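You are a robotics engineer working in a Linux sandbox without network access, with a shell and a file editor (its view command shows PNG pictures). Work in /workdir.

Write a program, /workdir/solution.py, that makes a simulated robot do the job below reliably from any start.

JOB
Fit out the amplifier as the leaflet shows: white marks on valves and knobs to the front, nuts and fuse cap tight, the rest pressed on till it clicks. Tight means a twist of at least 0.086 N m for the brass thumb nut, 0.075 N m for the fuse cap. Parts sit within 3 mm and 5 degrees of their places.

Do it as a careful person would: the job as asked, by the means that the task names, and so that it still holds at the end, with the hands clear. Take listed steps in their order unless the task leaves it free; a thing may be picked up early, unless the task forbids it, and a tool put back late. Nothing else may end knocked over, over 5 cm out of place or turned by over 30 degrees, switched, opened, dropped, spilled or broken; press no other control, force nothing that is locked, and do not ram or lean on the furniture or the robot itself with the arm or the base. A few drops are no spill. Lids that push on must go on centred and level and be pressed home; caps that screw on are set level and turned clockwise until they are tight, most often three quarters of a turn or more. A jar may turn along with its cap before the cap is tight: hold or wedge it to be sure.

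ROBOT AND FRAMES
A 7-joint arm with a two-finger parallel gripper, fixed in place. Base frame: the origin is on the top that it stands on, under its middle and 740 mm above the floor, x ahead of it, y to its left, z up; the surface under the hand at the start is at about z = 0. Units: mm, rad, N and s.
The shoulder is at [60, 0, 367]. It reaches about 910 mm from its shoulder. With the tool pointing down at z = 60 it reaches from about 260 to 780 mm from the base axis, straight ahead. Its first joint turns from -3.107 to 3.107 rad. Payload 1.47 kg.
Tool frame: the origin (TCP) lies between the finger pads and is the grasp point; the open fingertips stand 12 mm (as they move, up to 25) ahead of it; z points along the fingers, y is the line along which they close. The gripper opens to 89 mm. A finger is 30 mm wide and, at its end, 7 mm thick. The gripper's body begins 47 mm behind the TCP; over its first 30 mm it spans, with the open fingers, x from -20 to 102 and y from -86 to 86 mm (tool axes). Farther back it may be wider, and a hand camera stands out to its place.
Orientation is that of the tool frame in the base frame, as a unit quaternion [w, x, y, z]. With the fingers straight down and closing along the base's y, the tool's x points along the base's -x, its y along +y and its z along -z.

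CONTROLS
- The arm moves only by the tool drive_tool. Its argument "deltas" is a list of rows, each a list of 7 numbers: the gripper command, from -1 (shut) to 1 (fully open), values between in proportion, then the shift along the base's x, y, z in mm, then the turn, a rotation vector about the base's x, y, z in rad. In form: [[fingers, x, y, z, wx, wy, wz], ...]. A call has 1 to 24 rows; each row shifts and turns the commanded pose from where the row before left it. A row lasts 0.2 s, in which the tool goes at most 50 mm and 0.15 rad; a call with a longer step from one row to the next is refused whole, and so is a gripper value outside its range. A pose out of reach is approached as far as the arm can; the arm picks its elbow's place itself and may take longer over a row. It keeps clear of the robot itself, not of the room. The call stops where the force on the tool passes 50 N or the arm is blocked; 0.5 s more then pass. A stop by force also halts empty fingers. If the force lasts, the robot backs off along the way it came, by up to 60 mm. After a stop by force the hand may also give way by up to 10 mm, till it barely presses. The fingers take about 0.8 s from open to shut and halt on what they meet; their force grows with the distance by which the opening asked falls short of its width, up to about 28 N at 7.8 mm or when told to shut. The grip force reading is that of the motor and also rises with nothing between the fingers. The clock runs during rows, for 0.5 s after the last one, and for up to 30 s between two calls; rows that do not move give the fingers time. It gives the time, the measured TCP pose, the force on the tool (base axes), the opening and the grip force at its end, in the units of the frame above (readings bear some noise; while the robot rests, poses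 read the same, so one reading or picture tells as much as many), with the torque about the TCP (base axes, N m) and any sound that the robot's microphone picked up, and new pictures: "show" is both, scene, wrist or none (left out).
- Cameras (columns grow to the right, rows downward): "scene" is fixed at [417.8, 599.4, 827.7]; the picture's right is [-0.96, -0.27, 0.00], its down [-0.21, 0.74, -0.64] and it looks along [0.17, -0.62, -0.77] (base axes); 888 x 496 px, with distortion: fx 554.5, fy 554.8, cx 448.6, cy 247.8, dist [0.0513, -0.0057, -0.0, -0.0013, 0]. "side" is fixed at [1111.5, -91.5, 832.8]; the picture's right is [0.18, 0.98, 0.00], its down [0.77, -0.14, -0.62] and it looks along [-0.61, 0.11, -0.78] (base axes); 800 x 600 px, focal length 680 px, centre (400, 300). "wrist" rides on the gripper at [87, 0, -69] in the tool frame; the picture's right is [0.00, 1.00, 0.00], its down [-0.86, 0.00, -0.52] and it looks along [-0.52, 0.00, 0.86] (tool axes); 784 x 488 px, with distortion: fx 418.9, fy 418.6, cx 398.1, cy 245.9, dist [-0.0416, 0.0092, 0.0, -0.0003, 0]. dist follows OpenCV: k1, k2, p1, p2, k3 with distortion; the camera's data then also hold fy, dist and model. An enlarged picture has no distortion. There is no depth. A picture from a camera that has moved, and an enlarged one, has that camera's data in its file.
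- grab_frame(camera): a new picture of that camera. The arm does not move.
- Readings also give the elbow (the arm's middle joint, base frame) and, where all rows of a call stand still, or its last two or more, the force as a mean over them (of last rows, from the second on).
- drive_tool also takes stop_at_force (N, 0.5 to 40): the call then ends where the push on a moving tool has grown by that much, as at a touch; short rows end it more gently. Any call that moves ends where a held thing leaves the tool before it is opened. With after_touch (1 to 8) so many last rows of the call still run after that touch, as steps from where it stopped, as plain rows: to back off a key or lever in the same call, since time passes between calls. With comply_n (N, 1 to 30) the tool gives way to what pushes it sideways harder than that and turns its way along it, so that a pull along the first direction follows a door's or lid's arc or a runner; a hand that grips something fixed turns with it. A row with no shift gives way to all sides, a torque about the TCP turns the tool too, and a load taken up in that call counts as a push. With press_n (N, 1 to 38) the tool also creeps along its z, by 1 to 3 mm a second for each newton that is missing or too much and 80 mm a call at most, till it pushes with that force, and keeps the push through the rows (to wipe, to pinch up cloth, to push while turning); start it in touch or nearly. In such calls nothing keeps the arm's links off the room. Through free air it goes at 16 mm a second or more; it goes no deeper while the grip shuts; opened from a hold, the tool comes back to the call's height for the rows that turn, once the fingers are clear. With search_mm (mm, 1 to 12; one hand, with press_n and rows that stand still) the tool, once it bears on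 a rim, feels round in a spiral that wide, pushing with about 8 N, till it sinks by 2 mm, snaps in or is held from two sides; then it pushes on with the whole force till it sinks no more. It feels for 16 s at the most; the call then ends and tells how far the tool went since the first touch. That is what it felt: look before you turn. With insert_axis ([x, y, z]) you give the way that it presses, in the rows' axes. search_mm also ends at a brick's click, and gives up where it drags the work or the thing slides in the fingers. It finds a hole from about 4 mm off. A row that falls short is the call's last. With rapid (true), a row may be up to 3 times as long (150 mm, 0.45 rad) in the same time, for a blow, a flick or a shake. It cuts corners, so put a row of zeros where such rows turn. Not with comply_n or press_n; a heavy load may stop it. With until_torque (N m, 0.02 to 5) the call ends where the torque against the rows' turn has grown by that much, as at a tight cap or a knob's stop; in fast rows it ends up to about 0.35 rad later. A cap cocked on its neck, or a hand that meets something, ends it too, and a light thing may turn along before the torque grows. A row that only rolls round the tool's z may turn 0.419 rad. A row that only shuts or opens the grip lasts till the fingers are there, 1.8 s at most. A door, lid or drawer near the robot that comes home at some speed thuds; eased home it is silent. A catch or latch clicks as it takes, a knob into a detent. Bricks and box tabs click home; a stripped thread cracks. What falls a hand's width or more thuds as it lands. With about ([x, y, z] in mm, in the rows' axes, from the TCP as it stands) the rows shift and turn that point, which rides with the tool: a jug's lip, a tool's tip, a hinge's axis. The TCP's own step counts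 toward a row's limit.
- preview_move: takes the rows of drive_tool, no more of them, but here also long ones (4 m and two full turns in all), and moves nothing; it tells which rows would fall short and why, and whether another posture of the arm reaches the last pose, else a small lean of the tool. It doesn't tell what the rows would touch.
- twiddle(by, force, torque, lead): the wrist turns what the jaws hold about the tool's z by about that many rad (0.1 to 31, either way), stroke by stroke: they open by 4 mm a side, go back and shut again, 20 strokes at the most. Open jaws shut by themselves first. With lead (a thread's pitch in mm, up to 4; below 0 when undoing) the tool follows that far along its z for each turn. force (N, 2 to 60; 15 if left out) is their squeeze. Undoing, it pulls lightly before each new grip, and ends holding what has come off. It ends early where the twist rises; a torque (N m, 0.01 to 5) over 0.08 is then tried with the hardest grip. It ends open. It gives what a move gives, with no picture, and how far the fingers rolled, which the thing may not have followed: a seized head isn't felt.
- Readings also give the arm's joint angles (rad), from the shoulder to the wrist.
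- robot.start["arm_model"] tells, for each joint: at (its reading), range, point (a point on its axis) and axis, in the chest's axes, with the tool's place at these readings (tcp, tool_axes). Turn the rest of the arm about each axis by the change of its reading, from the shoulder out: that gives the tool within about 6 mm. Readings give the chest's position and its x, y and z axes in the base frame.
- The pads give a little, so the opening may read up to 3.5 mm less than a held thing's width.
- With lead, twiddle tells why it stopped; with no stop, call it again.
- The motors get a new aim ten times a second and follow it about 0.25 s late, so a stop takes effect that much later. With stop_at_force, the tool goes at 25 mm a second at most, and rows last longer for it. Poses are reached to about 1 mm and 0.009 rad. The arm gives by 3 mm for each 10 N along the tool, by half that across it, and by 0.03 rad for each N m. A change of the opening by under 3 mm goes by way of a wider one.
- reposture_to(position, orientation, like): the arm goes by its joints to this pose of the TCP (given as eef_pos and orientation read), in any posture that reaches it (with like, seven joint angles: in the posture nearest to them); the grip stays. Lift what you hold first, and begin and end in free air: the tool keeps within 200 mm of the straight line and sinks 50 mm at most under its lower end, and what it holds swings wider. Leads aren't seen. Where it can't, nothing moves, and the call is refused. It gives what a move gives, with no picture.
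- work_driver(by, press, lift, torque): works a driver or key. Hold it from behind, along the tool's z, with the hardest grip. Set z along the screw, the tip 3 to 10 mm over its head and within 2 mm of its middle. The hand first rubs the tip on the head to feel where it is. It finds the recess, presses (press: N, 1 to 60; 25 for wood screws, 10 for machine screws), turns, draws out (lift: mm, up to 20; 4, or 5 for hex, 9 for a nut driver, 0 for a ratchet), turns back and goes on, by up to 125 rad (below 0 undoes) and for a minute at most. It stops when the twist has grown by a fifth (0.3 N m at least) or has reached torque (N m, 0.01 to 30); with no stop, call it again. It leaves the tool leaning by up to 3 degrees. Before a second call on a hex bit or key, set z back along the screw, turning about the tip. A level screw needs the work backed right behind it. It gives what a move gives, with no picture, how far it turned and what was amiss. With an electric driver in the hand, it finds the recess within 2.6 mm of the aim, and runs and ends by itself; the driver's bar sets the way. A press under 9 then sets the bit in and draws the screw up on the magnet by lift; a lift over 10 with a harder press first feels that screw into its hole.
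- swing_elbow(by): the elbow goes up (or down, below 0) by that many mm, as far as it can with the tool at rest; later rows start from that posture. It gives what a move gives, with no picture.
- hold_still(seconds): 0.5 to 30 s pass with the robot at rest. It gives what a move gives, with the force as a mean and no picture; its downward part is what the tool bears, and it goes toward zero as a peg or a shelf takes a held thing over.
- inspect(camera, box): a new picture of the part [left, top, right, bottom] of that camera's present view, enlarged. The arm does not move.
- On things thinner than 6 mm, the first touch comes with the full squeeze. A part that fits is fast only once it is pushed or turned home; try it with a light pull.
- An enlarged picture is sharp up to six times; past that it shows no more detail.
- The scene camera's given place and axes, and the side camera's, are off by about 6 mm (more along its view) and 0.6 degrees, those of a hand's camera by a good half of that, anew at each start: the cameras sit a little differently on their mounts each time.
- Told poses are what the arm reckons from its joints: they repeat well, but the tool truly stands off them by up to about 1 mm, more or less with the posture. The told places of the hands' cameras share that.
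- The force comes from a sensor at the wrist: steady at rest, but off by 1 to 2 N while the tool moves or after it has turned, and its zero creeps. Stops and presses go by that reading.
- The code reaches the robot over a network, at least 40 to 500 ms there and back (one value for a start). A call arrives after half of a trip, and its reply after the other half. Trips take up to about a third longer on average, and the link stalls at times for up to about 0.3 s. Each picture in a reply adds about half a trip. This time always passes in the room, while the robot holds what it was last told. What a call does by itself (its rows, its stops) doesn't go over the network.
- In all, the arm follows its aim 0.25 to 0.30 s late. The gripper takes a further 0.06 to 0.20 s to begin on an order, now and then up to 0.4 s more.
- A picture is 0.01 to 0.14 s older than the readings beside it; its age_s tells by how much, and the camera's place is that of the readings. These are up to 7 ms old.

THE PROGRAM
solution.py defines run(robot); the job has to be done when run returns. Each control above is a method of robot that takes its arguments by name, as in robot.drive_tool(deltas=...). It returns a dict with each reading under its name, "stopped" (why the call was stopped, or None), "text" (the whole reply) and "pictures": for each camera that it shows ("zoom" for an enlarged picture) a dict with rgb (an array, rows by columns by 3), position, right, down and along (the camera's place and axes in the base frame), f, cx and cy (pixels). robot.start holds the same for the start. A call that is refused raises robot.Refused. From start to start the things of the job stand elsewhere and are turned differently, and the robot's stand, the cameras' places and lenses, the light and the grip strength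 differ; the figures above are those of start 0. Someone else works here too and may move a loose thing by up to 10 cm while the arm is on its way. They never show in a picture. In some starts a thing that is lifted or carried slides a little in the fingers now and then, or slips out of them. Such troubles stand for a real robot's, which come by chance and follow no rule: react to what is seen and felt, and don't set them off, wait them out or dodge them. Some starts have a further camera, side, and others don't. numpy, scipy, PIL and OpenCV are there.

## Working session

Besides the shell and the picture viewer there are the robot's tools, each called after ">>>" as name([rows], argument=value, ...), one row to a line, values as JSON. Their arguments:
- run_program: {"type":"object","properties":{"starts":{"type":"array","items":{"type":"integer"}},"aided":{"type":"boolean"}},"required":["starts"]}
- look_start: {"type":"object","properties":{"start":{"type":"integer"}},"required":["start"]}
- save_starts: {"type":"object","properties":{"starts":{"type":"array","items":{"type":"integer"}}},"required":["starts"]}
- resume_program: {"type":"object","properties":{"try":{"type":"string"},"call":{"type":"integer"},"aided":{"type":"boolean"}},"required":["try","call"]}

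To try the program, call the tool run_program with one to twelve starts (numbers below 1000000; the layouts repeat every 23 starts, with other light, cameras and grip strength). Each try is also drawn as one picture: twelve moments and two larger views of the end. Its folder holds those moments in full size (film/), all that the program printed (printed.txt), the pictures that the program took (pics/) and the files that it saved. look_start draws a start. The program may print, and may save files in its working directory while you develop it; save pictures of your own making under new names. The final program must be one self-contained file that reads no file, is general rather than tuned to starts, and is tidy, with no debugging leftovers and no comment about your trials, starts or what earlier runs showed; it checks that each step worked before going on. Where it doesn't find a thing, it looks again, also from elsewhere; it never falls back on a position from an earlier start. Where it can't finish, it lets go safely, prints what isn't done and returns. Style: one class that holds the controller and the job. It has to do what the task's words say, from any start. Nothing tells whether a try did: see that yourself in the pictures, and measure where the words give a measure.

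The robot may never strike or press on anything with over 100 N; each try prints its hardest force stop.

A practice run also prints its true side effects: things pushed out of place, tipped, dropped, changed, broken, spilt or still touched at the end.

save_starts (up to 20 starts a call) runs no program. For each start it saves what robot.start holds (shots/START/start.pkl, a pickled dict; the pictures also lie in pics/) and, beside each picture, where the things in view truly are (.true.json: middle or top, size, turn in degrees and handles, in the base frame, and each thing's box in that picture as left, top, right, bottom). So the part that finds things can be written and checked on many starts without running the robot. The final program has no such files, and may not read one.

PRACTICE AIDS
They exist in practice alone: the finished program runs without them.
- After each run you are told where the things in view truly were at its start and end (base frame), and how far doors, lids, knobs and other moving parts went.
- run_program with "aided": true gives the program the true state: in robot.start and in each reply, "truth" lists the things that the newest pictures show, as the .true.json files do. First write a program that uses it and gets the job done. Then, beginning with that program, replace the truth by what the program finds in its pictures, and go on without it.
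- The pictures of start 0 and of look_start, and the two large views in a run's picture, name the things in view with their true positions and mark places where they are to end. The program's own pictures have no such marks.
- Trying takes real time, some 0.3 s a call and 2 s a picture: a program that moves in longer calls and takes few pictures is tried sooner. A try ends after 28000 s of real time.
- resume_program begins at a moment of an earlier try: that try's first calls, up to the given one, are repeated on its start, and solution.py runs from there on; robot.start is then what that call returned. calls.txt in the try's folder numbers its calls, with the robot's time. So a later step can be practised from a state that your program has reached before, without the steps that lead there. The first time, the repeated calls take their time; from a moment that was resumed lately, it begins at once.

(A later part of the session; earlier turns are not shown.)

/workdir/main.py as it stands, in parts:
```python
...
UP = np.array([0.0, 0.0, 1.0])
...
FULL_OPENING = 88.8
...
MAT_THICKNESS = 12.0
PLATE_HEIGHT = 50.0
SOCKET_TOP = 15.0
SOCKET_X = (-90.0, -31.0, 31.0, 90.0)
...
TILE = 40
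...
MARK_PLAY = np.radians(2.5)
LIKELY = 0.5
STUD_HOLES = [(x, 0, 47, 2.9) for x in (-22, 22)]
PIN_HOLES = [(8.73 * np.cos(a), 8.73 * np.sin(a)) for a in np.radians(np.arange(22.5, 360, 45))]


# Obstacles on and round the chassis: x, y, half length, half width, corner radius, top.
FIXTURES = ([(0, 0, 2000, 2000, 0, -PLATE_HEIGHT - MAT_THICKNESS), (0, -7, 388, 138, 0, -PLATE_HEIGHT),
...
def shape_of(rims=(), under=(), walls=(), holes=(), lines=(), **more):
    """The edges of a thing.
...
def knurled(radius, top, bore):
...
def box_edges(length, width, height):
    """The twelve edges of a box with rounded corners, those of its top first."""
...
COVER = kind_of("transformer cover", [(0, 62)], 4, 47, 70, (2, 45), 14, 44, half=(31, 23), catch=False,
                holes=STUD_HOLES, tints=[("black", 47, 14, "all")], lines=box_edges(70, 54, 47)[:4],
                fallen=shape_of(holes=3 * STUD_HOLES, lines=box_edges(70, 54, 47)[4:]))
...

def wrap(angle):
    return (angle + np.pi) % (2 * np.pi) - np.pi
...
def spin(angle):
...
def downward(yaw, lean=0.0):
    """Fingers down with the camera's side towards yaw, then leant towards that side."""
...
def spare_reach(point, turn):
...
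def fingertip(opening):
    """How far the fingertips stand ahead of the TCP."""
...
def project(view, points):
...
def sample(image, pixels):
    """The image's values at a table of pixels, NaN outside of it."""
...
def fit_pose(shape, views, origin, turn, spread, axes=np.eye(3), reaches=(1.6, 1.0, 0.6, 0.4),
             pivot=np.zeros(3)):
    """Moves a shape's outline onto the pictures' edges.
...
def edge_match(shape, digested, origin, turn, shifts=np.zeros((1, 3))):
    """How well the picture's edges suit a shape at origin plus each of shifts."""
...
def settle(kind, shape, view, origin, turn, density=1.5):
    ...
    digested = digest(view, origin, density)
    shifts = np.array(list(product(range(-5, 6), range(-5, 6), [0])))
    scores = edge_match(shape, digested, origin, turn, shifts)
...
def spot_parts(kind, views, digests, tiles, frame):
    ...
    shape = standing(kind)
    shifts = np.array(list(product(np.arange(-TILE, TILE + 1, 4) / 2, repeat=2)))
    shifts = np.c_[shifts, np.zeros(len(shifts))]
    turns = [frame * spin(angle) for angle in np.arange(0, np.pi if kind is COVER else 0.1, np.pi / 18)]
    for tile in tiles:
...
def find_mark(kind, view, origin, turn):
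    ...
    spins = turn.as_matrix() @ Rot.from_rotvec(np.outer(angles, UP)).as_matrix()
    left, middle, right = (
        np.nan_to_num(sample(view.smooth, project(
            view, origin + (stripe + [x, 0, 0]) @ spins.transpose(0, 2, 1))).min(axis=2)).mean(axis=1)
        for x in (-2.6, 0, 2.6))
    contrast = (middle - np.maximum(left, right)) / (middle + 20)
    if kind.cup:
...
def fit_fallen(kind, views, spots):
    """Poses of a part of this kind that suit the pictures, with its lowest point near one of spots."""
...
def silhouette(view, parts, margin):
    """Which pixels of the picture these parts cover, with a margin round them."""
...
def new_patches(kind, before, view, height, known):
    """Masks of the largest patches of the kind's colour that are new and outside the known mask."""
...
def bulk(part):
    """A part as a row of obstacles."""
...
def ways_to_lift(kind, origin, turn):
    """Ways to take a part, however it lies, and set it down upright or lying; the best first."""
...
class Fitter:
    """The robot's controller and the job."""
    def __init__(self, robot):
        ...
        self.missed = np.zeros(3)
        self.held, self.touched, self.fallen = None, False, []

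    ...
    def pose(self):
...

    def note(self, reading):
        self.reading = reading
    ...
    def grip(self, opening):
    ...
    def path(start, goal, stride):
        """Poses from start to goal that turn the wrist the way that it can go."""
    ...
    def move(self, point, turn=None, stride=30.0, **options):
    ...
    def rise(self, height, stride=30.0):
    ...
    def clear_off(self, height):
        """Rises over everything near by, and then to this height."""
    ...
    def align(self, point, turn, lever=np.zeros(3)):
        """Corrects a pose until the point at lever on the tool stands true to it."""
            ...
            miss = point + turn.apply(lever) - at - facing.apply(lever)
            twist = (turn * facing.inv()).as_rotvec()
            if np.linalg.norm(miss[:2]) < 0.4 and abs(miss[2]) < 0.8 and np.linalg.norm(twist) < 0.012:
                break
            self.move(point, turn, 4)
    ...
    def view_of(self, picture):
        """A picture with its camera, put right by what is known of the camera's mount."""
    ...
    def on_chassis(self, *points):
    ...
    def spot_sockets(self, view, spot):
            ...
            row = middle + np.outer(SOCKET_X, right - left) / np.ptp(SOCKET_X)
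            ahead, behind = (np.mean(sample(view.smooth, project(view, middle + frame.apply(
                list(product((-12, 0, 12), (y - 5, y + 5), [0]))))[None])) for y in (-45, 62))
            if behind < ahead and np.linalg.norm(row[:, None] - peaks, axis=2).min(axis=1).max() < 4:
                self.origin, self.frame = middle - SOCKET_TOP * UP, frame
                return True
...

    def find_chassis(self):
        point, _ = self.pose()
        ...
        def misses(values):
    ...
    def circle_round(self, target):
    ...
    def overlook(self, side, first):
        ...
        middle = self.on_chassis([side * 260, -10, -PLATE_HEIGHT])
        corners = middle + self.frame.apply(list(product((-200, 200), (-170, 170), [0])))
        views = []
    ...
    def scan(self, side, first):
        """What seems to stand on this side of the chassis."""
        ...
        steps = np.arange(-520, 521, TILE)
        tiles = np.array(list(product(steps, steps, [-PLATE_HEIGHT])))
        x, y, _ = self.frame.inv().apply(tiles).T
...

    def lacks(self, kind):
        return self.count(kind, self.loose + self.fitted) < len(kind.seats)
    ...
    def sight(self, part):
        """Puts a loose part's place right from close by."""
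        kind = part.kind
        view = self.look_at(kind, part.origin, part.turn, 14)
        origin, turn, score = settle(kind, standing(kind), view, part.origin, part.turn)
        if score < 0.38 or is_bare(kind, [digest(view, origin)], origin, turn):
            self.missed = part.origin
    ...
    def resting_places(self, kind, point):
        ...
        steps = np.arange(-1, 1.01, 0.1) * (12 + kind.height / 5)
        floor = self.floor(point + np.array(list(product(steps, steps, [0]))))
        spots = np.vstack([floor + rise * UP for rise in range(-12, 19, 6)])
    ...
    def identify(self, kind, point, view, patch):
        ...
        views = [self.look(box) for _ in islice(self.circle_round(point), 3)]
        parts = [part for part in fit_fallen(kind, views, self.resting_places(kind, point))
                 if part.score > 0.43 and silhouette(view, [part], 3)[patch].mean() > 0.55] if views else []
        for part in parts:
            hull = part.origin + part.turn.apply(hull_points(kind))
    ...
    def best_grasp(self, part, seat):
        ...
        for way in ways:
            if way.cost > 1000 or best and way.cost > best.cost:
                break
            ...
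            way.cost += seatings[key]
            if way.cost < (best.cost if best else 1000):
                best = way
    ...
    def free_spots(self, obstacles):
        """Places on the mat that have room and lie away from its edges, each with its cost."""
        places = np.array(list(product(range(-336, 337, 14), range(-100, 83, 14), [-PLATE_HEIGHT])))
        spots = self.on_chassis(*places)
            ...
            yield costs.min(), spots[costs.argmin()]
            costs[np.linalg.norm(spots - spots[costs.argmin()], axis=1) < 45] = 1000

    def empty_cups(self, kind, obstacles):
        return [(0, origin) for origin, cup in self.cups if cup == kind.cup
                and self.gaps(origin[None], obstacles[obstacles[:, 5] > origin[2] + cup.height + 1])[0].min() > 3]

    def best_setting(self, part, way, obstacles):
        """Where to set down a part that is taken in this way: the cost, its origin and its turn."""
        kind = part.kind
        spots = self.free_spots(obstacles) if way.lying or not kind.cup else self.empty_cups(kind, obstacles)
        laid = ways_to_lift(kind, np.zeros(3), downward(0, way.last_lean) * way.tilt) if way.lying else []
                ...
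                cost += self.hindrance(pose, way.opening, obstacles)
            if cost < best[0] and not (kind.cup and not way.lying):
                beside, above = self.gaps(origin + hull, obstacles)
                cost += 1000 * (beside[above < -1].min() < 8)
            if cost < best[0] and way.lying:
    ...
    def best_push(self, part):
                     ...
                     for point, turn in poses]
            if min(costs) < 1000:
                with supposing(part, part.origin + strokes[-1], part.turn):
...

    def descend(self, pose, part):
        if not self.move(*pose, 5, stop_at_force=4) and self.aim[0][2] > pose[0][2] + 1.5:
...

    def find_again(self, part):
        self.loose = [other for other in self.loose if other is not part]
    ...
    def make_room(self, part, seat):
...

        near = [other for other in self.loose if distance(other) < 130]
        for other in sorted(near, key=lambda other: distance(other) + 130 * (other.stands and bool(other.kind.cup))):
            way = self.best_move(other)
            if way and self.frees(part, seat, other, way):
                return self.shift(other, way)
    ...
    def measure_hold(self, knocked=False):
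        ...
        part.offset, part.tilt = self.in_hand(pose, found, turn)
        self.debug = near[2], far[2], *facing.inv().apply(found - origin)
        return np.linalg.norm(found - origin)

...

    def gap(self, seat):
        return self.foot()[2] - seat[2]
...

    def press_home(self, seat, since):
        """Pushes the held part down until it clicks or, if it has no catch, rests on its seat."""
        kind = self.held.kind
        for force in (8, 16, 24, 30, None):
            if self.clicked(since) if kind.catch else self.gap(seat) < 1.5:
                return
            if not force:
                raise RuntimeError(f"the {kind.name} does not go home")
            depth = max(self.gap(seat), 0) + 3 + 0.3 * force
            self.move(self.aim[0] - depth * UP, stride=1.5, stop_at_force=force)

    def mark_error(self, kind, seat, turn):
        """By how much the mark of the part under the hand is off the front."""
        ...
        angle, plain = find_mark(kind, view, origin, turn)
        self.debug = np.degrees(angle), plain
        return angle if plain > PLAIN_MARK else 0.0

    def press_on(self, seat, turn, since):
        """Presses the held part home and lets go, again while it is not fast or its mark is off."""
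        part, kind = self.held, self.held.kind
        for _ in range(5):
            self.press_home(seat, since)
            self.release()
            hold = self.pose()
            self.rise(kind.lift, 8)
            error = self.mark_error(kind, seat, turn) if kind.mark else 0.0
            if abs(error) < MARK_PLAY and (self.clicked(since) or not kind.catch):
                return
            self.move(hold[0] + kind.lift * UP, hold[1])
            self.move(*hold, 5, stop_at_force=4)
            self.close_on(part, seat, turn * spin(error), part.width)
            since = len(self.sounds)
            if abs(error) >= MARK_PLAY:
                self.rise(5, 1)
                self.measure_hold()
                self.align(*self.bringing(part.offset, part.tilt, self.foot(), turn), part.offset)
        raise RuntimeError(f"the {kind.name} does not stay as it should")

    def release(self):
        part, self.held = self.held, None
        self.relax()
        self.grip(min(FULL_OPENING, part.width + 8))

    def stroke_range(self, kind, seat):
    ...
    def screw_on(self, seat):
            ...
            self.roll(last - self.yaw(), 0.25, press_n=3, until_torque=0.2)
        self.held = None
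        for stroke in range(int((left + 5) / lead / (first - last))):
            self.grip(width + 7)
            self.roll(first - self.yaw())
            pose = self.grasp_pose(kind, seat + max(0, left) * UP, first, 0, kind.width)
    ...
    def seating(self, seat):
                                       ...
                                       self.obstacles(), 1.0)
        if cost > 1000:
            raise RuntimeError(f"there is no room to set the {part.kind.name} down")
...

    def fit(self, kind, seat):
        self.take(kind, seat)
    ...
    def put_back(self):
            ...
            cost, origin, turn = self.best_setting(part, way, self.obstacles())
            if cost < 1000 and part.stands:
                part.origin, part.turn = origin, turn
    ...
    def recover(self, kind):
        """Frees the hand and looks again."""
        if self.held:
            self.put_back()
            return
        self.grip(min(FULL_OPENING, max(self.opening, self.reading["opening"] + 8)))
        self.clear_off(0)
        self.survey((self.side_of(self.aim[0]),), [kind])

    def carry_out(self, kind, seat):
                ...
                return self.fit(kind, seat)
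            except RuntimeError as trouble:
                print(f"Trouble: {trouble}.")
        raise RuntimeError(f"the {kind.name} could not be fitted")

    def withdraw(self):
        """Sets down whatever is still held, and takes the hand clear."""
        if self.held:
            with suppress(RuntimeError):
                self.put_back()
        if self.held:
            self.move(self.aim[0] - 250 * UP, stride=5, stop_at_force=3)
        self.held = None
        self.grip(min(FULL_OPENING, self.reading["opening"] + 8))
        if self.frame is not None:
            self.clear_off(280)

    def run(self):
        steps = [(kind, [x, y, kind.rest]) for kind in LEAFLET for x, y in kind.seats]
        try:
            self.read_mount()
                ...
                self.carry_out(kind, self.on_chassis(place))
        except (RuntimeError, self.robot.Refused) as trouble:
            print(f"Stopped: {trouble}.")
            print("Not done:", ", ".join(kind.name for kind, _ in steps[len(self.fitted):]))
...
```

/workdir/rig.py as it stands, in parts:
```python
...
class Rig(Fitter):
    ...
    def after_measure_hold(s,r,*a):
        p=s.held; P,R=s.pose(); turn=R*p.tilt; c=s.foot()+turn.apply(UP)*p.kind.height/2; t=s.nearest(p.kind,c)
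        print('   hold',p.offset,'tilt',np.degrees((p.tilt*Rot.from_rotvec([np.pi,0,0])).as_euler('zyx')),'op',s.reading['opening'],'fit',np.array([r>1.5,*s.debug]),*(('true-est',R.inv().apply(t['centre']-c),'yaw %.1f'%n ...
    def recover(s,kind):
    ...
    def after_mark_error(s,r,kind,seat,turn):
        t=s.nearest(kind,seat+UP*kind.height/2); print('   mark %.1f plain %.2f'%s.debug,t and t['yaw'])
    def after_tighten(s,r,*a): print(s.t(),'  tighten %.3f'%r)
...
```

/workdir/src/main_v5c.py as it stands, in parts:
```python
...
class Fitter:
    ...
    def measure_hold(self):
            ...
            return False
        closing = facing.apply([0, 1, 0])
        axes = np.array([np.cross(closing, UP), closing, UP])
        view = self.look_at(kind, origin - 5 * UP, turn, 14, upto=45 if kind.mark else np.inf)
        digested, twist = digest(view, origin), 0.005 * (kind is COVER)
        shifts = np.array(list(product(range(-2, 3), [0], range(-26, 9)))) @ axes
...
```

View /workdir/runs/031_start112/film.png

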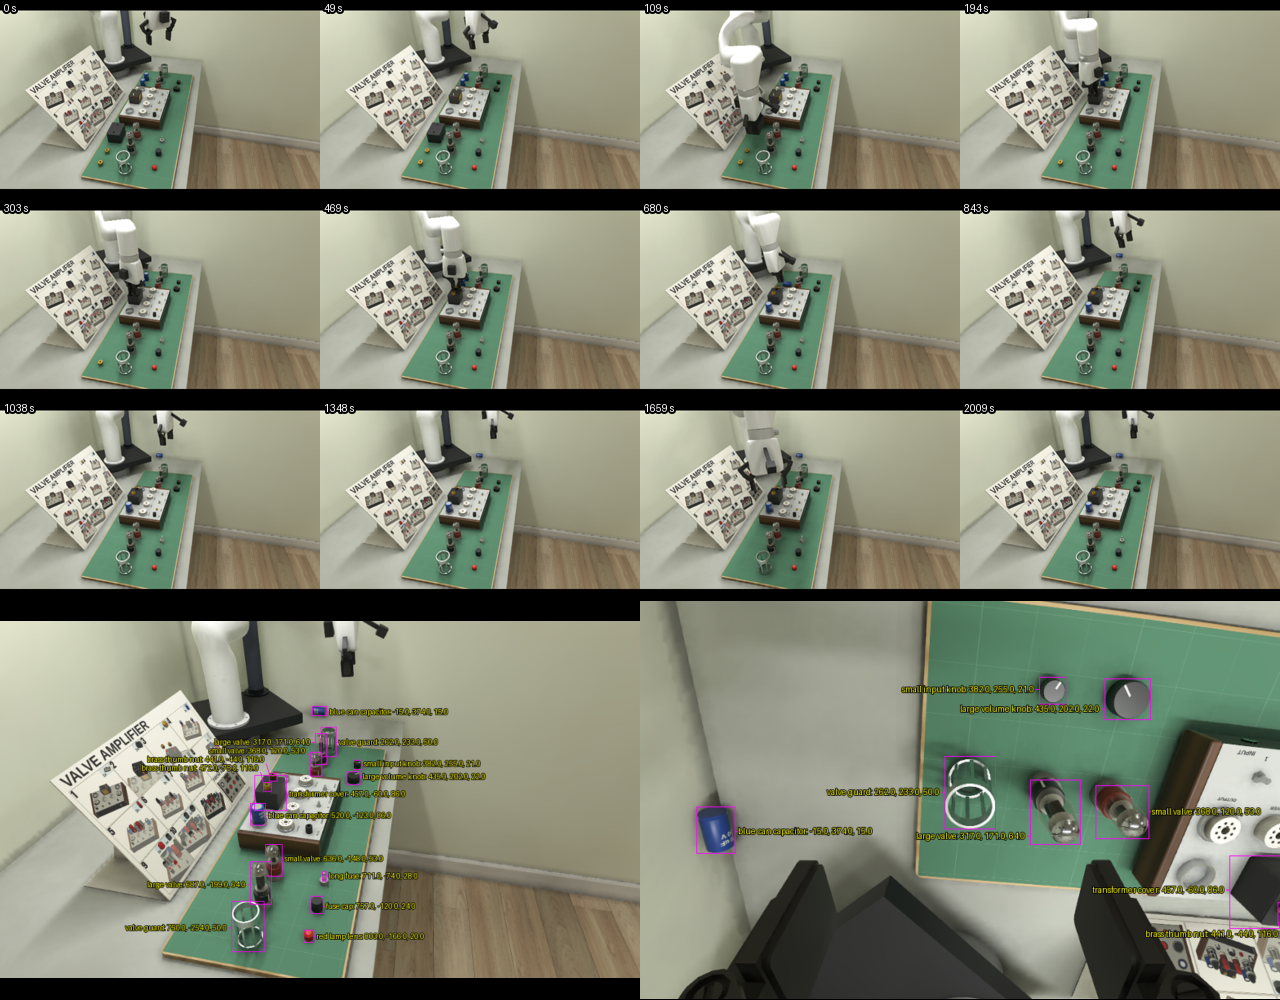

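View /workdir/runs/031_start112/pics/000_scene.png

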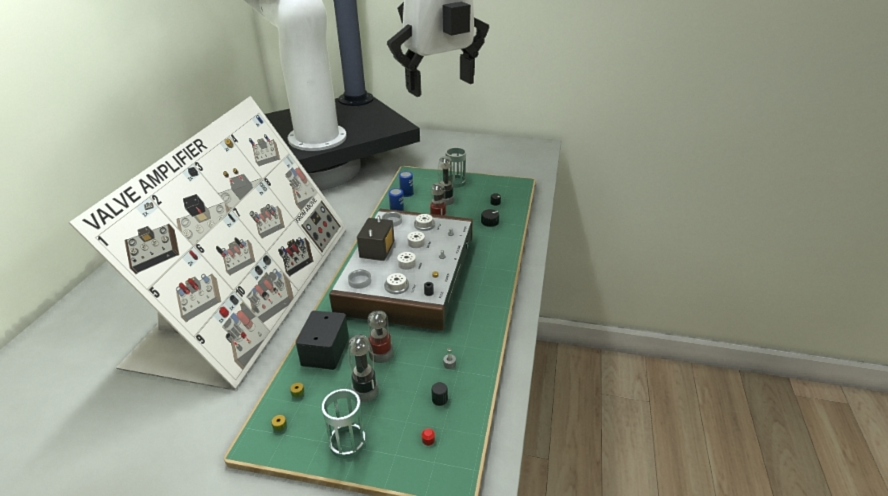

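```bash
cd /workdir && cat > /tmp/p.py <<'EOF'
import sys; sys.path.insert(0,'/workdir')
from pl import *
p=Patch()
p.method('press_home','''
    def press_home(self, seat, since):
        """Pushes the held part down until it clicks or, if it has no catch, rests on its seat."""
        kind = self.held.kind
        for force in (8, 16, 24):
            if self.clicked(since) if kind.catch else self.gap(seat) < 1.5:
                return
            depth = max(self.gap(seat), 0) + 3 + 0.3 * force
            self.move(self.aim[0] - depth * UP, stride=1.5, stop_at_force=force)
        if self.gap(seat) > (3 if kind.catch else 1.5) and not self.clicked(since):
            raise RuntimeError(f"the {kind.name} does not go home")
''')
p.method('press_on','''
    def press_on(self, seat, turn, since):
        """Presses the held part home and lets go, again while it is not fast or its mark is off.

        A part that is not fast is taken higher up, in case the fingertips have met the plate.
        """
        part, kind = self.held, self.held.kind
        for _ in range(5):
            self.press_home(seat, since)
            self.release()
            point, facing = self.pose()
            self.rise(kind.lift, 8)
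            error = self.mark_error(kind, seat, turn) if kind.mark else 0.0
            fast = self.clicked(since) or not kind.catch
            if fast and abs(error) < MARK_PLAY:
                return
            self.move(point + kind.lift * UP, facing)
            self.move(point + (0 if fast else 2) * UP, facing, 5, stop_at_force=4)
            self.close_on(part, seat, turn * spin(error), part.width)
            since = len(self.sounds)
            if abs(error) >= MARK_PLAY:
                self.rise(5, 1)
                self.measure_hold()
                self.align(*self.bringing(part.offset, part.tilt, self.foot(), turn), part.offset)
        raise RuntimeError(f"the {kind.name} does not stay as it should")
''')
p.rep('''        self.debug = near[2], far[2], *facing.inv().apply(found - origin)
''','')
p.rep('''        self.debug = np.degrees(angle), plain
''','')
p.rep('self.held, self.touched, self.fallen = None, False, []','self.held, self.touched, self.astray = None, False, []')
p.rep('self.fallen','self.astray',4)
p.rep('''            self.put_back()
            return
        self.grip(min(FULL_OPENING, max(''','''            self.put_back()
            return
        if self.lacks(kind):
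            self.astray.append(kind)
        self.grip(min(FULL_OPENING, max(''')
p.save()
s=open('/workdir/rig.py').read()
s=s.replace("'fit',np.array([r>1.5,*s.debug]),","'slid %.1f'%r,").replace("print('   mark %.1f plain %.2f'%s.debug,t and t['yaw'])","print('   mark %.1f'%np.degrees(r),t and t['yaw'])")
open('/workdir/rig.py','w').write(s)
EOF
python3 /tmp/p.py && python3 -c "import rig" && awk 'length>100' main.py | wc -l && awk 'length>108 {print FILENAME":"NR": "length}' main.py; python3 -m pyflakes main.py 2>&1 | head; cat brief.sh
```

```text
52
main.py:1105: 110
main.py:1108: 110
main.py:1216: 111
main.py:1223: 114
main.py:1228: 109
main.py:1300: 112
main.py:1360: 117
main.py:1435: 112
python3.13: No module named pyflakes
#!/bin/bash
# unusual lines of the logs
for f in "$@"; do echo "=== $f"; grep -v -E "^   (lower|grasp|pressed)|^   hold.*fit \[ ?0\. |  seat \(|   mark -?[01]\.|  BA|snap|it sank and bears|out of reach|cal \[|tighten 0\.0[0-4]|tighten 0\.(1[3-9]|[2-9])" $f/log.txt | grep -v "^   !!" | sed -e "s#array##g" -e "s#  *# #g" | awk '/ == /{h=$0; next} {if(h){print h; h=""} print}' | cut -c1-${W:-210}; done
```

```bash
cd /workdir && python3 - <<'EOF'
import sys; sys.path.insert(0,'/workdir')
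from pl import *
p=Patch()
p.rep('''            since = len(self.sounds)
            if abs(error) >= MARK_PLAY:
                self.rise(5, 1)
''','''            if abs(error) >= MARK_PLAY:
                since = len(self.sounds)
                self.rise(5, 1)
''')
p.save()
EOF
awk 'length>100 {print NR": "$0}' main.py
```

```text
46: FIXTURES = ([(0, 0, 2000, 2000, 0, -PLATE_HEIGHT - MAT_THICKNESS), (0, -7, 388, 138, 0, -PLATE_HEIGHT),
47:              (0, 8, 123, 86, 5, 0), (0, 62, 26, 18, 5, 44), (-96, -54, 0, 0, 8, 18), (-52, -54, 0, 0, 5, 7)]
78:     rims = [(15.6, 15.9, "near"), (33.9, 15.95, "near"), (44, 11.85, "near"), (dome - 14, 11.85, "near")]
104: COVER = kind_of("transformer cover", [(0, 62)], 4, 47, 70, (2, 45), 14, 44, half=(31, 23), catch=False,
116:                     fallen=shape_of([(4.5, 15, "near")], under=[(47, 14.9, "near"), (4.5, 15, "near"),
126:                 fallen=shape_of([(0, 22.4, "near")], walls=[(1, 9, 22.4), (12, 60, 21), (12, 60, 9)],
127:                                 under=[(z, 22.4, "near") for z in (9.35, 62, 76)] + [(0, 22.4, "all")]))
135: FUSE_CAP = kind_of("fuse cap", [(-96, -54)], 11, 24, 22, (1, 23), 7, 18, rest=12, **knurled(10, 24, 8),
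380:     return shape_of(**{key: [*getattr(shape, key), *getattr(other, key)] for key in vars(shape_of())})
457:     turns = [frame * spin(angle) for angle in np.arange(0, np.pi if kind is COVER else 0.1, np.pi / 18)]
492:             view, origin + (stripe + [x, 0, 0]) @ spins.transpose(0, 2, 1))).min(axis=2)).mean(axis=1)
519:     """Poses of a part of this kind that suit the pictures, with its lowest point near one of spots."""
527:             scores = sum(edge_match(shape, each, centre + origin, turn, spots - centre) for each in coarse)
604:     grid = np.array(list(product(np.arange(kind.span[0] - 14, kind.span[1] + 14, 3), range(-24, 25))))
611:     cost = 40 / np.maximum(depth, 0.1) + 300 / (covered + 1) + 0.3 * np.abs(centre - kind.height / 2)
638:         ways += [Record(pose=(origin - facing.apply(offsets[i]), facing), offset=offsets[i], tilt=tilt,
757:         if not (arrived and (np.linalg.norm(route[-1][0] - point) < 1 or self.move(point, turn, 20))):
786:             if np.linalg.norm(miss[:2]) < 0.4 and abs(miss[2]) < 0.8 and np.linalg.norm(twist) < 0.012:
877:             if behind < ahead and np.linalg.norm(row[:, None] - peaks, axis=2).min(axis=1).max() < 4:
975:                 self.first_views.append(Record(pose=pose, middle=middle, corners=corners, view=views[-1]))
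1012:                          if np.linalg.norm(origin - part.origin) > 15] + [(part.origin, part.kind.cup)]
1020:             self.accept(part for part in found if first or np.linalg.norm(part.origin - self.missed) > 6)
1066:         """The point, at this height over whatever is under it, that a patch of the picture shows."""
1076:                  if part.score > 0.43 and silhouette(view, [part], 3)[patch].mean() > 0.55] if views else []
1085:         matches = [self.seat_match(kind, seat, self.frame) for _ in islice(self.circle_round(seat), 2)]
1088:             self.loose.append(Record(kind=kind, origin=seat + max(0, heights.mean()) * UP, turn=self.frame,
1105:             for patch in new_patches(kind, first.view, view, self.origin[2] - 30, silhouette(view, known, 6)):
1108:                 if on_bench and self.lacks(kind) and all(np.linalg.norm(point - spot) > 12 for spot in tried):
1119:         rows += [(*origin[:2], 0, 0, cup.radius, origin[2] + cup.height, 0) for origin, cup in self.cups]
1120:         return np.array(rows + [bulk(part) for part in self.loose + self.fitted if part is not without])
1137:         """What speaks against working at this pose and rising from it; 1000 or more rules it out."""
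1142:         return (1000 * (room < least) + 100 * (room < 3) + 4 * max(0, 12 - room) + 0.1 * max(0, 30 - room)
1165:         """The cost of the best way to set a part, held like this, on its seat, and its turn there."""
1194:             cost += (300 if kind.thread else 90) * abs(lean) + self.hindrance(pose, opening, obstacles)
1195:             ways.append(Record(pose=pose, yaw=yaw, lean=lean, width=width, opening=opening, cost=cost))
1216:                  + 0.1 * np.abs(places[:, 1] + 20) + 0.05 * np.abs(np.linalg.norm(spots[:, :2], axis=1) - 500))
1223:                 and self.gaps(origin[None], obstacles[obstacles[:, 5] > origin[2] + cup.height + 1])[0].min() > 3]
1228:         spots = self.free_spots(obstacles) if way.lying or not kind.cup else self.empty_cups(kind, obstacles)
1229:         laid = ways_to_lift(kind, np.zeros(3), downward(0, way.last_lean) * way.tilt) if way.lying else []
1246:                 cost += min((each.cost + self.hindrance(self.bringing(each.offset, each.tilt, origin, turn),
1260:             cost, way.opening = min((self.hindrance(way.pose, opening, obstacles, 0.5) + cost, opening)
1280:             if (beside[above < -4] < -3).any() or np.ptp(self.floor(middle + strokes, part)[:, 2]) > 1:
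1284:             turns = [downward(course + i * np.pi / 2, lean) for i in range(4) for lean in (0, 0.3, -0.3)]
1287:             costs = [max(self.hindrance((point + stroke, turn), 0, obstacles, 0.5) for stroke in strokes)
1300:             return not way.lying and (self.best_grasp(part, seat) or other is not part and self.best_move(part))
1360:         for other in sorted(near, key=lambda other: distance(other) + 130 * (other.stands and bool(other.kind.cup))):
1370:         """Brings the open fingers over a loose part of this kind; returns the part and the grasp."""
1430:         closing, pads = facing.apply([0, 1, 0]), point + facing.apply([0, 0, fingertip(part.width) - 8])
1435:             return fit_pose(shape, [view], origin, turn, spread, np.array([np.cross(closing, UP), closing, UP]),
1443:             starts.append((scores.max() - 0.2 * abs(angle), start[0] + slides[scores.argmax()], start[1]))
1448:         found, turn, _ = far if far[2] > near[2] + 0.17 and np.linalg.norm(far[0] - origin) > 1.5 else near
1695:             way = Record(offset=part.offset, tilt=part.tilt, opening=part.width + 8, drop=2, lying=False,
```

```bash
cd /workdir && cp main.py src/main_v7a.py && cat > /tmp/p.py <<'EOF'
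import sys; sys.path.insert(0,'/workdir')
from pl import *
p=Patch()
R=p.rep
R('''PIN_HOLES = [(8.73 * np.cos(a), 8.73 * np.sin(a)) for a in np.radians(np.arange(22.5, 360, 45))]


# Obstacles''','''PIN_HOLES = [(8.73 * np.cos(a), 8.73 * np.sin(a)) for a in np.radians(np.arange(22.5, 360, 45))]

# Obstacles''')
R('''FIXTURES = ([(0, 0, 2000, 2000, 0, -PLATE_HEIGHT - MAT_THICKNESS), (0, -7, 388, 138, 0, -PLATE_HEIGHT),
             (0, 8, 123, 86, 5, 0), (0, 62, 26, 18, 5, 44), (-96, -54, 0, 0, 8, 18), (-52, -54, 0, 0, 5, 7)]
            + [(x, 0, 0, 0, 15, SOCKET_TOP) for x in SOCKET_X]
            + [(x, 62, 0, 0, 19, 10) for x in (-90, 90)]
            + [(x, 62, 0, 0, 3, 56) for x in (-22, 22)]
            + [(x, -54, 0, 0, 3, 14) for x in (0, 70)]
            + [(-22, 370 + 20 * i, 220, 197, 5, 40 * i - 20) for i in range(7)])
''','''FIXTURES = [
    (0, 0, 2000, 2000, 0, -PLATE_HEIGHT - MAT_THICKNESS),               # bench
    (0, -7, 388, 138, 0, -PLATE_HEIGHT),                                # mat
    (0, 8, 123, 86, 5, 0),                                              # chassis
    (0, 62, 26, 18, 5, 44),                                             # transformer
    (-96, -54, 0, 0, 8, 18),                                            # fuse holder
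    (-52, -54, 0, 0, 5, 7),                                             # lamp
    *((x, 0, 0, 0, 15, SOCKET_TOP) for x in SOCKET_X),                  # valve sockets
    *((x, 62, 0, 0, 19, 10) for x in (-90, 90)),                        # capacitor clamps
    *((x, 62, 0, 0, 3, 56) for x in (-22, 22)),                         # studs
    *((x, -54, 0, 0, 3, 14) for x in (0, 70)),                          # knob shafts
    *((-22, 370 + 20 * i, 220, 197, 5, 40 * i - 20) for i in range(7)),  # leaflet, as steps
]
'''.replace('),               # b','),                # b').replace('),                                # m','),                                 # m').replace('),                                              # c','),                                               # c').replace('),                                             # t','),                                              # t').replace('),                                            # f','),                                             # f').replace('),                                             # l','),                                              # l').replace('),                  # v','),                   # v').replace('),                        # ca','),                         # ca').replace('),                         # s','),                          # s').replace('),                          # k','),                           # k'))
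R('''LIKELY = 0.5
''','''LIKELY = 0.5
RULED_OUT = 1000
''')
R('''    rims = [(15.6, 15.9, "near"), (33.9, 15.95, "near"), (44, 11.85, "near"), (dome - 14, 11.85, "near")]
''','''    rims = [(15.6, 15.9, "near"), (33.9, 15.95, "near"), (44, 11.85, "near"),
            (dome - 14, 11.85, "near")]
''')
R('''(2, 45), 14, 44, half=(31, 23), catch=False,
                holes=STUD_HOLES, tints=[("black", 47, 14, "all")], lines=box_edges(70, 54, 47)[:4],
''','''(2, 45), 14, 44, half=(31, 23),
                catch=False, holes=STUD_HOLES, lines=box_edges(70, 54, 47)[:4],
                tints=[("black", 47, 14, "all")],
''')
R('''fallen=shape_of([(4.5, 15, "near")], under=[(47, 14.9, "near"), (4.5, 15, "near"),
                                                                (0.5, 14.7, "all")]))''','''fallen=shape_of([(4.5, 15, "near")], under=[
                        (47, 14.9, "near"), (4.5, 15, "near"), (0.5, 14.7, "all")]))''')
R('''fallen=shape_of([(0, 22.4, "near")], walls=[(1, 9, 22.4), (12, 60, 21), (12, 60, 9)],
                                under=[(z, 22.4, "near") for z in (9.35, 62, 76)] + [(0, 22.4, "all")]))''','''fallen=shape_of([(0, 22.4, "near")],
                                walls=[(1, 9, 22.4), (12, 60, 21), (12, 60, 9)],
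                                under=[(9.35, 22.4, "near"), (62, 22.4, "near"),
                                       (76, 22.4, "near"), (0, 22.4, "all")]))''')
R('''7, 18, rest=12, **knurled(10, 24, 8),
                   thread=''','''7, 18, rest=12,
                   **knurled(10, 24, 8), thread=''')
R('''    return shape_of(**{key: [*getattr(shape, key), *getattr(other, key)] for key in vars(shape_of())})
''','''    return shape_of(**{key: [*getattr(shape, key), *getattr(other, key)]
                       for key in vars(shape_of())})
''')
R('''    turns = [frame * spin(angle) for angle in np.arange(0, np.pi if kind is COVER else 0.1, np.pi / 18)]
''','''    turns = [frame * spin(step * np.pi / 18) for step in range(18 if kind is COVER else 1)]
''')
R('''    left, middle, right = (
        np.nan_to_num(sample(view.smooth, project(
            view, origin + (stripe + [x, 0, 0]) @ spins.transpose(0, 2, 1))).min(axis=2)).mean(axis=1)
        for x in (-2.6, 0, 2.6))
''','''    stripes = [origin + (stripe + [x, 0, 0]) @ spins.transpose(0, 2, 1) for x in (-2.6, 0, 2.6)]
    whiteness = [sample(view.smooth, project(view, points)).min(axis=2) for points in stripes]
    left, middle, right = np.nan_to_num(whiteness).mean(axis=2)
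''')
R('''"""Poses of a part of this kind that suit the pictures, with its lowest point near one of spots."""''','''"""Poses of a part that suit the pictures, with its lowest point near one of spots."""''')
R('''            scores = sum(edge_match(shape, each, centre + origin, turn, spots - centre) for each in coarse)
''','''            scores = sum(edge_match(shape, each, centre + origin, turn, spots - centre)
                         for each in coarse)
''')
R('''    grid = np.array(list(product(np.arange(kind.span[0] - 14, kind.span[1] + 14, 3), range(-24, 25))))
''','''    grid = table(np.arange(kind.span[0] - 14, kind.span[1] + 14, 3), range(-24, 25))
''')
R('''def wrap(angle):''','''def table(*columns):
    """All combinations of these values, one to a row."""
    return np.array(list(product(*columns)))


def wrap(angle):''')
R('''np.array(list(product(range(-5, 6), range(-5, 6), [0])))''','''table(range(-5, 6), range(-5, 6), [0])''')
R('''    shifts = np.array(list(product(np.arange(-TILE, TILE + 1, 4) / 2, repeat=2)))
    shifts = np.c_[shifts, np.zeros(len(shifts))]
''','''    steps = np.arange(-TILE, TILE + 1, 4) / 2
    shifts = table(steps, steps, [0])
''')
R('''np.array(list(product(steps, steps, [-PLATE_HEIGHT])))''','''table(steps, steps, [-PLATE_HEIGHT])''')
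R('''np.array(list(product(steps, steps, [0])))''','''table(steps, steps, [0])''')
R('''np.array(list(product(range(-336, 337, 14), range(-100, 83, 14), [-PLATE_HEIGHT])))''','''table(range(-336, 337, 14), range(-100, 83, 14), [-PLATE_HEIGHT])''')
R('''list(product((-200, 200), (-170, 170), [0]))''','''table((-200, 200), (-170, 170), [0])''')
R('''    cost = 40 / np.maximum(depth, 0.1) + 300 / (covered + 1) + 0.3 * np.abs(centre - kind.height / 2)
''','''    cost = (40 / np.maximum(depth, 0.1) + 300 / (covered + 1)
            + 0.3 * np.abs(centre - kind.height / 2))
''')
R('''        ways += [Record(pose=(origin - facing.apply(offsets[i]), facing), offset=offsets[i], tilt=tilt,
                        width=width, opening=min(FULL_OPENING, max(width, 2 * kind.radius) + 10),
''','''        opening = min(FULL_OPENING, max(width, 2 * kind.radius) + 10)
        ways += [Record(pose=(origin - facing.apply(offsets[i]), facing), offset=offsets[i],
                        tilt=tilt, width=width, opening=opening,
''')
R('''        if not (arrived and (np.linalg.norm(route[-1][0] - point) < 1 or self.move(point, turn, 20))):
''','''        if arrived and np.linalg.norm(route[-1][0] - point) >= 1:
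            arrived = self.move(point, turn, 20)
        if not arrived:
''')
R('''            twist = (turn * facing.inv()).as_rotvec()
            if np.linalg.norm(miss[:2]) < 0.4 and abs(miss[2]) < 0.8 and np.linalg.norm(twist) < 0.012:
''','''            twist = (turn * facing.inv()).magnitude()
            if np.linalg.norm(miss[:2]) < 0.4 and abs(miss[2]) < 0.8 and twist < 0.012:
''')
R('''            ahead, behind = (np.mean(sample(view.smooth, project(view, middle + frame.apply(
                list(product((-12, 0, 12), (y - 5, y + 5), [0]))))[None])) for y in (-45, 62))
            if behind < ahead and np.linalg.norm(row[:, None] - peaks, axis=2).min(axis=1).max() < 4:
''','''            misses = np.linalg.norm(row[:, None] - peaks, axis=2).min(axis=1)
            ahead, behind = (np.mean(sample(view.smooth, project(view, middle + frame.apply(
                table((-12, 0, 12), (y - 5, y + 5), [0])))[None])) for y in (-45, 62))
            if behind < ahead and misses.max() < 4:
''')
R('''                self.first_views.append(Record(pose=pose, middle=middle, corners=corners, view=views[-1]))
''','''                self.first_views.append(
                    Record(pose=pose, middle=middle, corners=corners, view=views[-1]))
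''')
R('''                         if np.linalg.norm(origin - part.origin) > 15] + [(part.origin, part.kind.cup)]
''','''                         if np.linalg.norm(origin - part.origin) > 15]
            self.cups.append((part.origin, part.kind.cup))
''')
R('''            self.accept(part for part in found if first or np.linalg.norm(part.origin - self.missed) > 6)
''','''            self.accept(part for part in found
                        if first or np.linalg.norm(part.origin - self.missed) > 6)
''')
R('''"""The point, at this height over whatever is under it, that a patch of the picture shows."""''','''"""The point, this high over whatever is under it, that a patch of the picture shows."""''')
R('''        parts = [part for part in fit_fallen(kind, views, self.resting_places(kind, point))
                 if part.score > 0.43 and silhouette(view, [part], 3)[patch].mean() > 0.55] if views else []
''','''        if not views:
            return None
        parts = [part for part in fit_fallen(kind, views, self.resting_places(kind, point))
                 if part.score > 0.43 and silhouette(view, [part], 3)[patch].mean() > 0.55]
''')
R('''        matches = [self.seat_match(kind, seat, self.frame) for _ in islice(self.circle_round(seat), 2)]
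''','''        matches = [self.seat_match(kind, seat, self.frame)
                   for _ in islice(self.circle_round(seat), 2)]
''')
R('''            self.loose.append(Record(kind=kind, origin=seat + max(0, heights.mean()) * UP, turn=self.frame,
                                     score=scores.mean(), stands=True, mark_seen=False))
''','''            origin = seat + max(0, heights.mean()) * UP
            self.loose.append(Record(kind=kind, origin=origin, turn=self.frame,
                                     score=scores.mean(), stands=True, mark_seen=False))
''')
R('''            for patch in new_patches(kind, first.view, view, self.origin[2] - 30, silhouette(view, known, 6)):
''','''            hidden = silhouette(view, known, 6)
            for patch in new_patches(kind, first.view, view, self.origin[2] - 30, hidden):
''')
R('''                if on_bench and self.lacks(kind) and all(np.linalg.norm(point - spot) > 12 for spot in tried):
''','''                untried = all(np.linalg.norm(point - spot) > 12 for spot in tried)
                if on_bench and untried and self.lacks(kind):
''')
R('''        rows += [(*origin[:2], 0, 0, cup.radius, origin[2] + cup.height, 0) for origin, cup in self.cups]
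        return np.array(rows + [bulk(part) for part in self.loose + self.fitted if part is not without])
''','''        rows += [(*origin[:2], 0, 0, cup.radius, origin[2] + cup.height, 0)
                 for origin, cup in self.cups]
        rows += [bulk(part) for part in self.loose + self.fitted if part is not without]
        return np.array(rows)
''')
R('''"""What speaks against working at this pose and rising from it; 1000 or more rules it out."""''','''"""What speaks against working at this pose and rising from it, as a cost."""''')
R('''        return (1000 * (room < least) + 100 * (room < 3) + 4 * max(0, 12 - room) + 0.1 * max(0, 30 - room)
                + 0.3 * max(0, 25 - min(spare_reach(*pose), spare_reach(*raised))))
''','''        reach = min(spare_reach(*pose), spare_reach(*raised))
        return (RULED_OUT * (room < least) + 100 * (room < 3) + 4 * max(0, 12 - room)
                + 0.1 * max(0, 30 - room) + 0.3 * max(0, 25 - reach))
''')
R('''"""The cost of the best way to set a part, held like this, on its seat, and its turn there."""''','''"""The least cost of setting a part, held like this, on its seat, and its turn there."""''')
R('''            cost += (300 if kind.thread else 90) * abs(lean) + self.hindrance(pose, opening, obstacles)
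            ways.append(Record(pose=pose, yaw=yaw, lean=lean, width=width, opening=opening, cost=cost))
''','''            cost += (300 if kind.thread else 90) * abs(lean)
            ways.append(Record(pose=pose, yaw=yaw, lean=lean, width=width, opening=opening,
                               cost=cost + self.hindrance(pose, opening, obstacles)))
''')
R('''                 + 0.1 * np.abs(places[:, 1] + 20) + 0.05 * np.abs(np.linalg.norm(spots[:, :2], axis=1) - 500))
''','''                 + 0.1 * np.abs(places[:, 1] + 20)
                 + 0.05 * np.abs(np.linalg.norm(spots[:, :2], axis=1) - 500))
''')
p.method('empty_cups','''
    def empty_cups(self, kind, obstacles):
        """The places of this kind's cups that have nothing in them, each with its cost."""
        for origin, cup in self.cups:
            taller = obstacles[obstacles[:, 5] > origin[2] + cup.height + 1]
            if cup == kind.cup and self.gaps(origin[None], taller)[0].min() > 3:
                yield 0, origin
''')
R('''        kind = part.kind
        spots = self.free_spots(obstacles) if way.lying or not kind.cup else self.empty_cups(kind, obstacles)
        laid = ways_to_lift(kind, np.zeros(3), downward(0, way.last_lean) * way.tilt) if way.lying else []
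''','''        kind, attitude = part.kind, downward(0, way.last_lean) * way.tilt
        in_cup = kind.cup and not way.lying
        spots = self.empty_cups(kind, obstacles) if in_cup else self.free_spots(obstacles)
        laid = ways_to_lift(kind, np.zeros(3), attitude) if way.lying else []
''')
R('''            if cost < best[0] and not (kind.cup and not way.lying):''','''            if cost < best[0] and not in_cup:''')
R('''                cost += min((each.cost + self.hindrance(self.bringing(each.offset, each.tilt, origin, turn),
                                                        each.opening, obstacles)
                             for each in rightings.values()), default=np.inf)
''','''                cost += min((each.cost + self.hindrance(
                    self.bringing(each.offset, each.tilt, origin, turn), each.opening, obstacles)
                    for each in rightings.values()), default=np.inf)
''')
R('''            cost, way.opening = min((self.hindrance(way.pose, opening, obstacles, 0.5) + cost, opening)
                                    for opening, cost in ((way.opening, 0), (way.opening - 5, 40)))
''','''            cost, way.opening = min(
                (self.hindrance(way.pose, opening, obstacles, 0.5) + cost, opening)
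                for opening, cost in ((way.opening, 0), (way.opening - 5, 40)))
''')
R('''            if (beside[above < -4] < -3).any() or np.ptp(self.floor(middle + strokes, part)[:, 2]) > 1:
''','''            uneven = np.ptp(self.floor(middle + strokes, part)[:, 2]) > 1
            if uneven or (beside[above < -4] < -3).any():
''')
R('''            turns = [downward(course + i * np.pi / 2, lean) for i in range(4) for lean in (0, 0.3, -0.3)]
''','''            turns = [downward(course + i * np.pi / 2, lean)
                     for i, lean in product(range(4), (0, 0.3, -0.3))]
''')
R('''            costs = [max(self.hindrance((point + stroke, turn), 0, obstacles, 0.5) for stroke in strokes)
                     for point, turn in poses]
''','''            costs = [max(self.hindrance((point + stroke, turn), 0, obstacles, 0.5)
                         for stroke in strokes) for point, turn in poses]
''')
R('''            return not way.lying and (self.best_grasp(part, seat) or other is not part and self.best_move(part))
''','''            return not way.lying and (self.best_grasp(part, seat)
                                      or other is not part and self.best_move(part))
''')
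R('''        near = [other for other in self.loose if distance(other) < 130]
        for other in sorted(near, key=lambda other: distance(other) + 130 * (other.stands and bool(other.kind.cup))):
''','''        near = [other for other in self.loose if distance(other) < 130]
        near.sort(key=lambda other: (other.stands and bool(other.kind.cup), distance(other)))
        for other in near:
''')
R('''"""Brings the open fingers over a loose part of this kind; returns the part and the grasp."""''','''"""Brings the open fingers over a loose part of this kind; returns it and the grasp."""''')
R('''        closing, pads = facing.apply([0, 1, 0]), point + facing.apply([0, 0, fingertip(part.width) - 8])
''','''        closing = facing.apply([0, 1, 0])
        axes = np.array([np.cross(closing, UP), closing, UP])
        pads = point + facing.apply([0, 0, fingertip(part.width) - 8])
''')
R('''            return fit_pose(shape, [view], origin, turn, spread, np.array([np.cross(closing, UP), closing, UP]),
''','''            return fit_pose(shape, [view], origin, turn, spread, axes,
''')
R('''            starts.append((scores.max() - 0.2 * abs(angle), start[0] + slides[scores.argmax()], start[1]))
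''','''            starts.append((scores.max() - 0.2 * abs(angle),
                           start[0] + slides[scores.argmax()], start[1]))
''')
R('''        found, turn, _ = far if far[2] > near[2] + 0.17 and np.linalg.norm(far[0] - origin) > 1.5 else near
''','''        has_slid = far[2] > near[2] + 0.17 and np.linalg.norm(far[0] - origin) > 1.5
        found, turn, _ = far if has_slid else near
''')
R('''            way = Record(offset=part.offset, tilt=part.tilt, opening=part.width + 8, drop=2, lying=False,
                         last_lean=np.arctan2(x, -z))
''','''            way = Record(offset=part.offset, tilt=part.tilt, opening=part.width + 8, drop=2,
                         lying=False, last_lean=np.arctan2(x, -z))
''')
for a,b in [('way.cost > 1000','way.cost > RULED_OUT'),('best.cost if best else 1000','best.cost if best else RULED_OUT'),('< 45] = 1000','< 45] = RULED_OUT'),('cost += 1000 *','cost += RULED_OUT *'),('min(costs) < 1000','min(costs) < RULED_OUT'),('if cost > 1000','if cost > RULED_OUT'),('if cost < 1000','if cost < RULED_OUT')]:
    assert a in p.s,a; p.s=p.s.replace(a,b)
p.save()
EOF
python3 /tmp/p.py && python3 -c "import rig" && awk 'length>100 {print NR": "$0}' main.py; grep -n 1000 main.py; sed -n 44,62p main.py
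```

```text
41:RULED_OUT = 1000
576:    new &= digest(view, view.position + 1000 * view.axes[2]).colours[kind.tints[0][0]] > 0

# Obstacles on and round the chassis: x, y, half length, half width, corner radius, top.
FIXTURES = [
    (0, 0, 2000, 2000, 0, -PLATE_HEIGHT - MAT_THICKNESS),                # bench
    (0, -7, 388, 138, 0, -PLATE_HEIGHT),                                 # mat
    (0, 8, 123, 86, 5, 0),                                               # chassis
    (0, 62, 26, 18, 5, 44),                                              # transformer
    (-96, -54, 0, 0, 8, 18),                                             # fuse holder
    (-52, -54, 0, 0, 5, 7),                                              # lamp
    *((x, 0, 0, 0, 15, SOCKET_TOP) for x in SOCKET_X),                   # valve sockets
    *((x, 62, 0, 0, 19, 10) for x in (-90, 90)),                         # capacitor clamps
    *((x, 62, 0, 0, 3, 56) for x in (-22, 22)),                          # studs
    *((x, -54, 0, 0, 3, 14) for x in (0, 70)),                           # knob shafts
    *((-22, 370 + 20 * i, 220, 197, 5, 40 * i - 20) for i in range(7)),  # leaflet, as steps
]


def shape_of(rims=(), under=(), walls=(), holes=(), lines=(), **more):
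    """The edges of a thing.
```

```bash
cd /workdir && cat > /tmp/p.py <<'EOF'
import sys; sys.path.insert(0,'/workdir')
from pl import *
p=Patch()
R=p.rep
def doc(sig,text):
    R(f'    def {sig}:\n',f'    def {sig}:\n        """{text}"""\n')
doc('find_chassis(self)','Looks over the bench, from one place after another, until it sees the sockets.')
doc('descend(self, pose, part)','Lowers the open fingers round a part, and stops at a touch.')
doc('gap(self, seat)','How high the held part stands over a seat.')
doc('release(self)','Lets go of the held part without dragging it.')
doc('fit(self, kind, seat)','Takes a part, brings it onto its seat, makes it fast and checks it.')
doc('lacks(self, kind)','Whether a part of this kind is not accounted for.')
doc('note(self, reading)','Keeps the latest readings and all that has been heard.')
doc('find_again(self, part)','Forgets where a part lay and looks for it anew.')
R('''        self.held, self.touched, self.astray = None, False, []
''','''        self.held = None
        self.touched = False
        self.astray = []
''')
R('''        """Frees the hand and looks again."""
''','''        """Frees the hand and looks again."""
        self.aim = self.pose()
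''')
R('''            except RuntimeError as trouble:
                print(f"Trouble''','''            except (RuntimeError, self.robot.Refused) as trouble:
                print(f"Trouble''')
p.method('withdraw','''
    def withdraw(self):
        """Sets down whatever is still held, and takes the hand clear."""
        self.aim = self.pose()
        with suppress(RuntimeError, self.robot.Refused):
            if self.held:
                self.put_back()
        with suppress(RuntimeError):
            if self.held:
                self.move(self.aim[0] - 250 * UP, stride=5, stop_at_force=3)
        self.held = None
        self.grip(min(FULL_OPENING, self.reading["opening"] + 8))
        if self.frame is not None:
            self.clear_off(280)
''')
R('''        except (RuntimeError, self.robot.Refused) as trouble:
            print(f"Stopped''','''        except Exception as trouble:
            print(f"Stopped''')
p.save()
EOF
python3 /tmp/p.py && cat > t52.py <<'EOF'
import importlib.util,glob,sys,time
import rig,main as new
from rig import *
spec=importlib.util.spec_from_file_location('old','src/main_v6.py'); old=importlib.util.module_from_spec(spec); spec.loader.exec_module(old)
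print(np.array_equal(np.array(old.FIXTURES)[np.lexsort(np.array(old.FIXTURES).T)],np.array(new.FIXTURES)[np.lexsort(np.array(new.FIXTURES).T)]))
res=[]
for m in (old,new):
    class R: start={'orientation':[0,0,1,0],'eef_pos':[300,0,300]}
    f=m.Fitter(R); cs=[load(n) for n in sorted(glob.glob('runs/031_start119/01[3-5]_x_scan.pkl'))]
    f.camera_error,f.origin,f.frame=cs[0]['error'],cs[0]['origin'],cs[0]['frame']
    views=[f.view_of(c) for c in cs]; f.overlook=lambda side,first:(views,f.on_chassis([260,-10,-50]))
    f.accept(f.scan(1,0))
    out=[(p.kind.name,*p.origin.round(3),round(p.score,4),p.turn.as_rotvec().round(4)[2]) for p in f.loose]
    for p in f.loose:
        w=f.best_grasp(p,f.on_chassis([*p.kind.seats[0],0])); out.append(w and round(w.cost,3))
    for p in f.loose[:3]:
        w=f.best_move(p); out.append(w and round(w.cost,3))
    res.append(out)
print(res[0]==res[1],len(res[0])); print(res[1][-10:])
EOF
time python3 t52.py; awk 'length>100' main.py; wc -l main.py
```

```text
True
True 17
[np.float64(14.459), np.float64(29.147), np.float64(3.027), np.float64(3.424), np.float64(1.564), np.float64(0.873), np.float64(13.438), np.float64(22.991), np.float64(28.736), np.float64(25.748)]
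1814 main.py
real	0m38.858s
user	0m38.593s
sys	0m0.187s
```

```bash
cd /workdir && cp main.py src/main_v7.py && cp main.py solution.py
```

```text
(no output)
```

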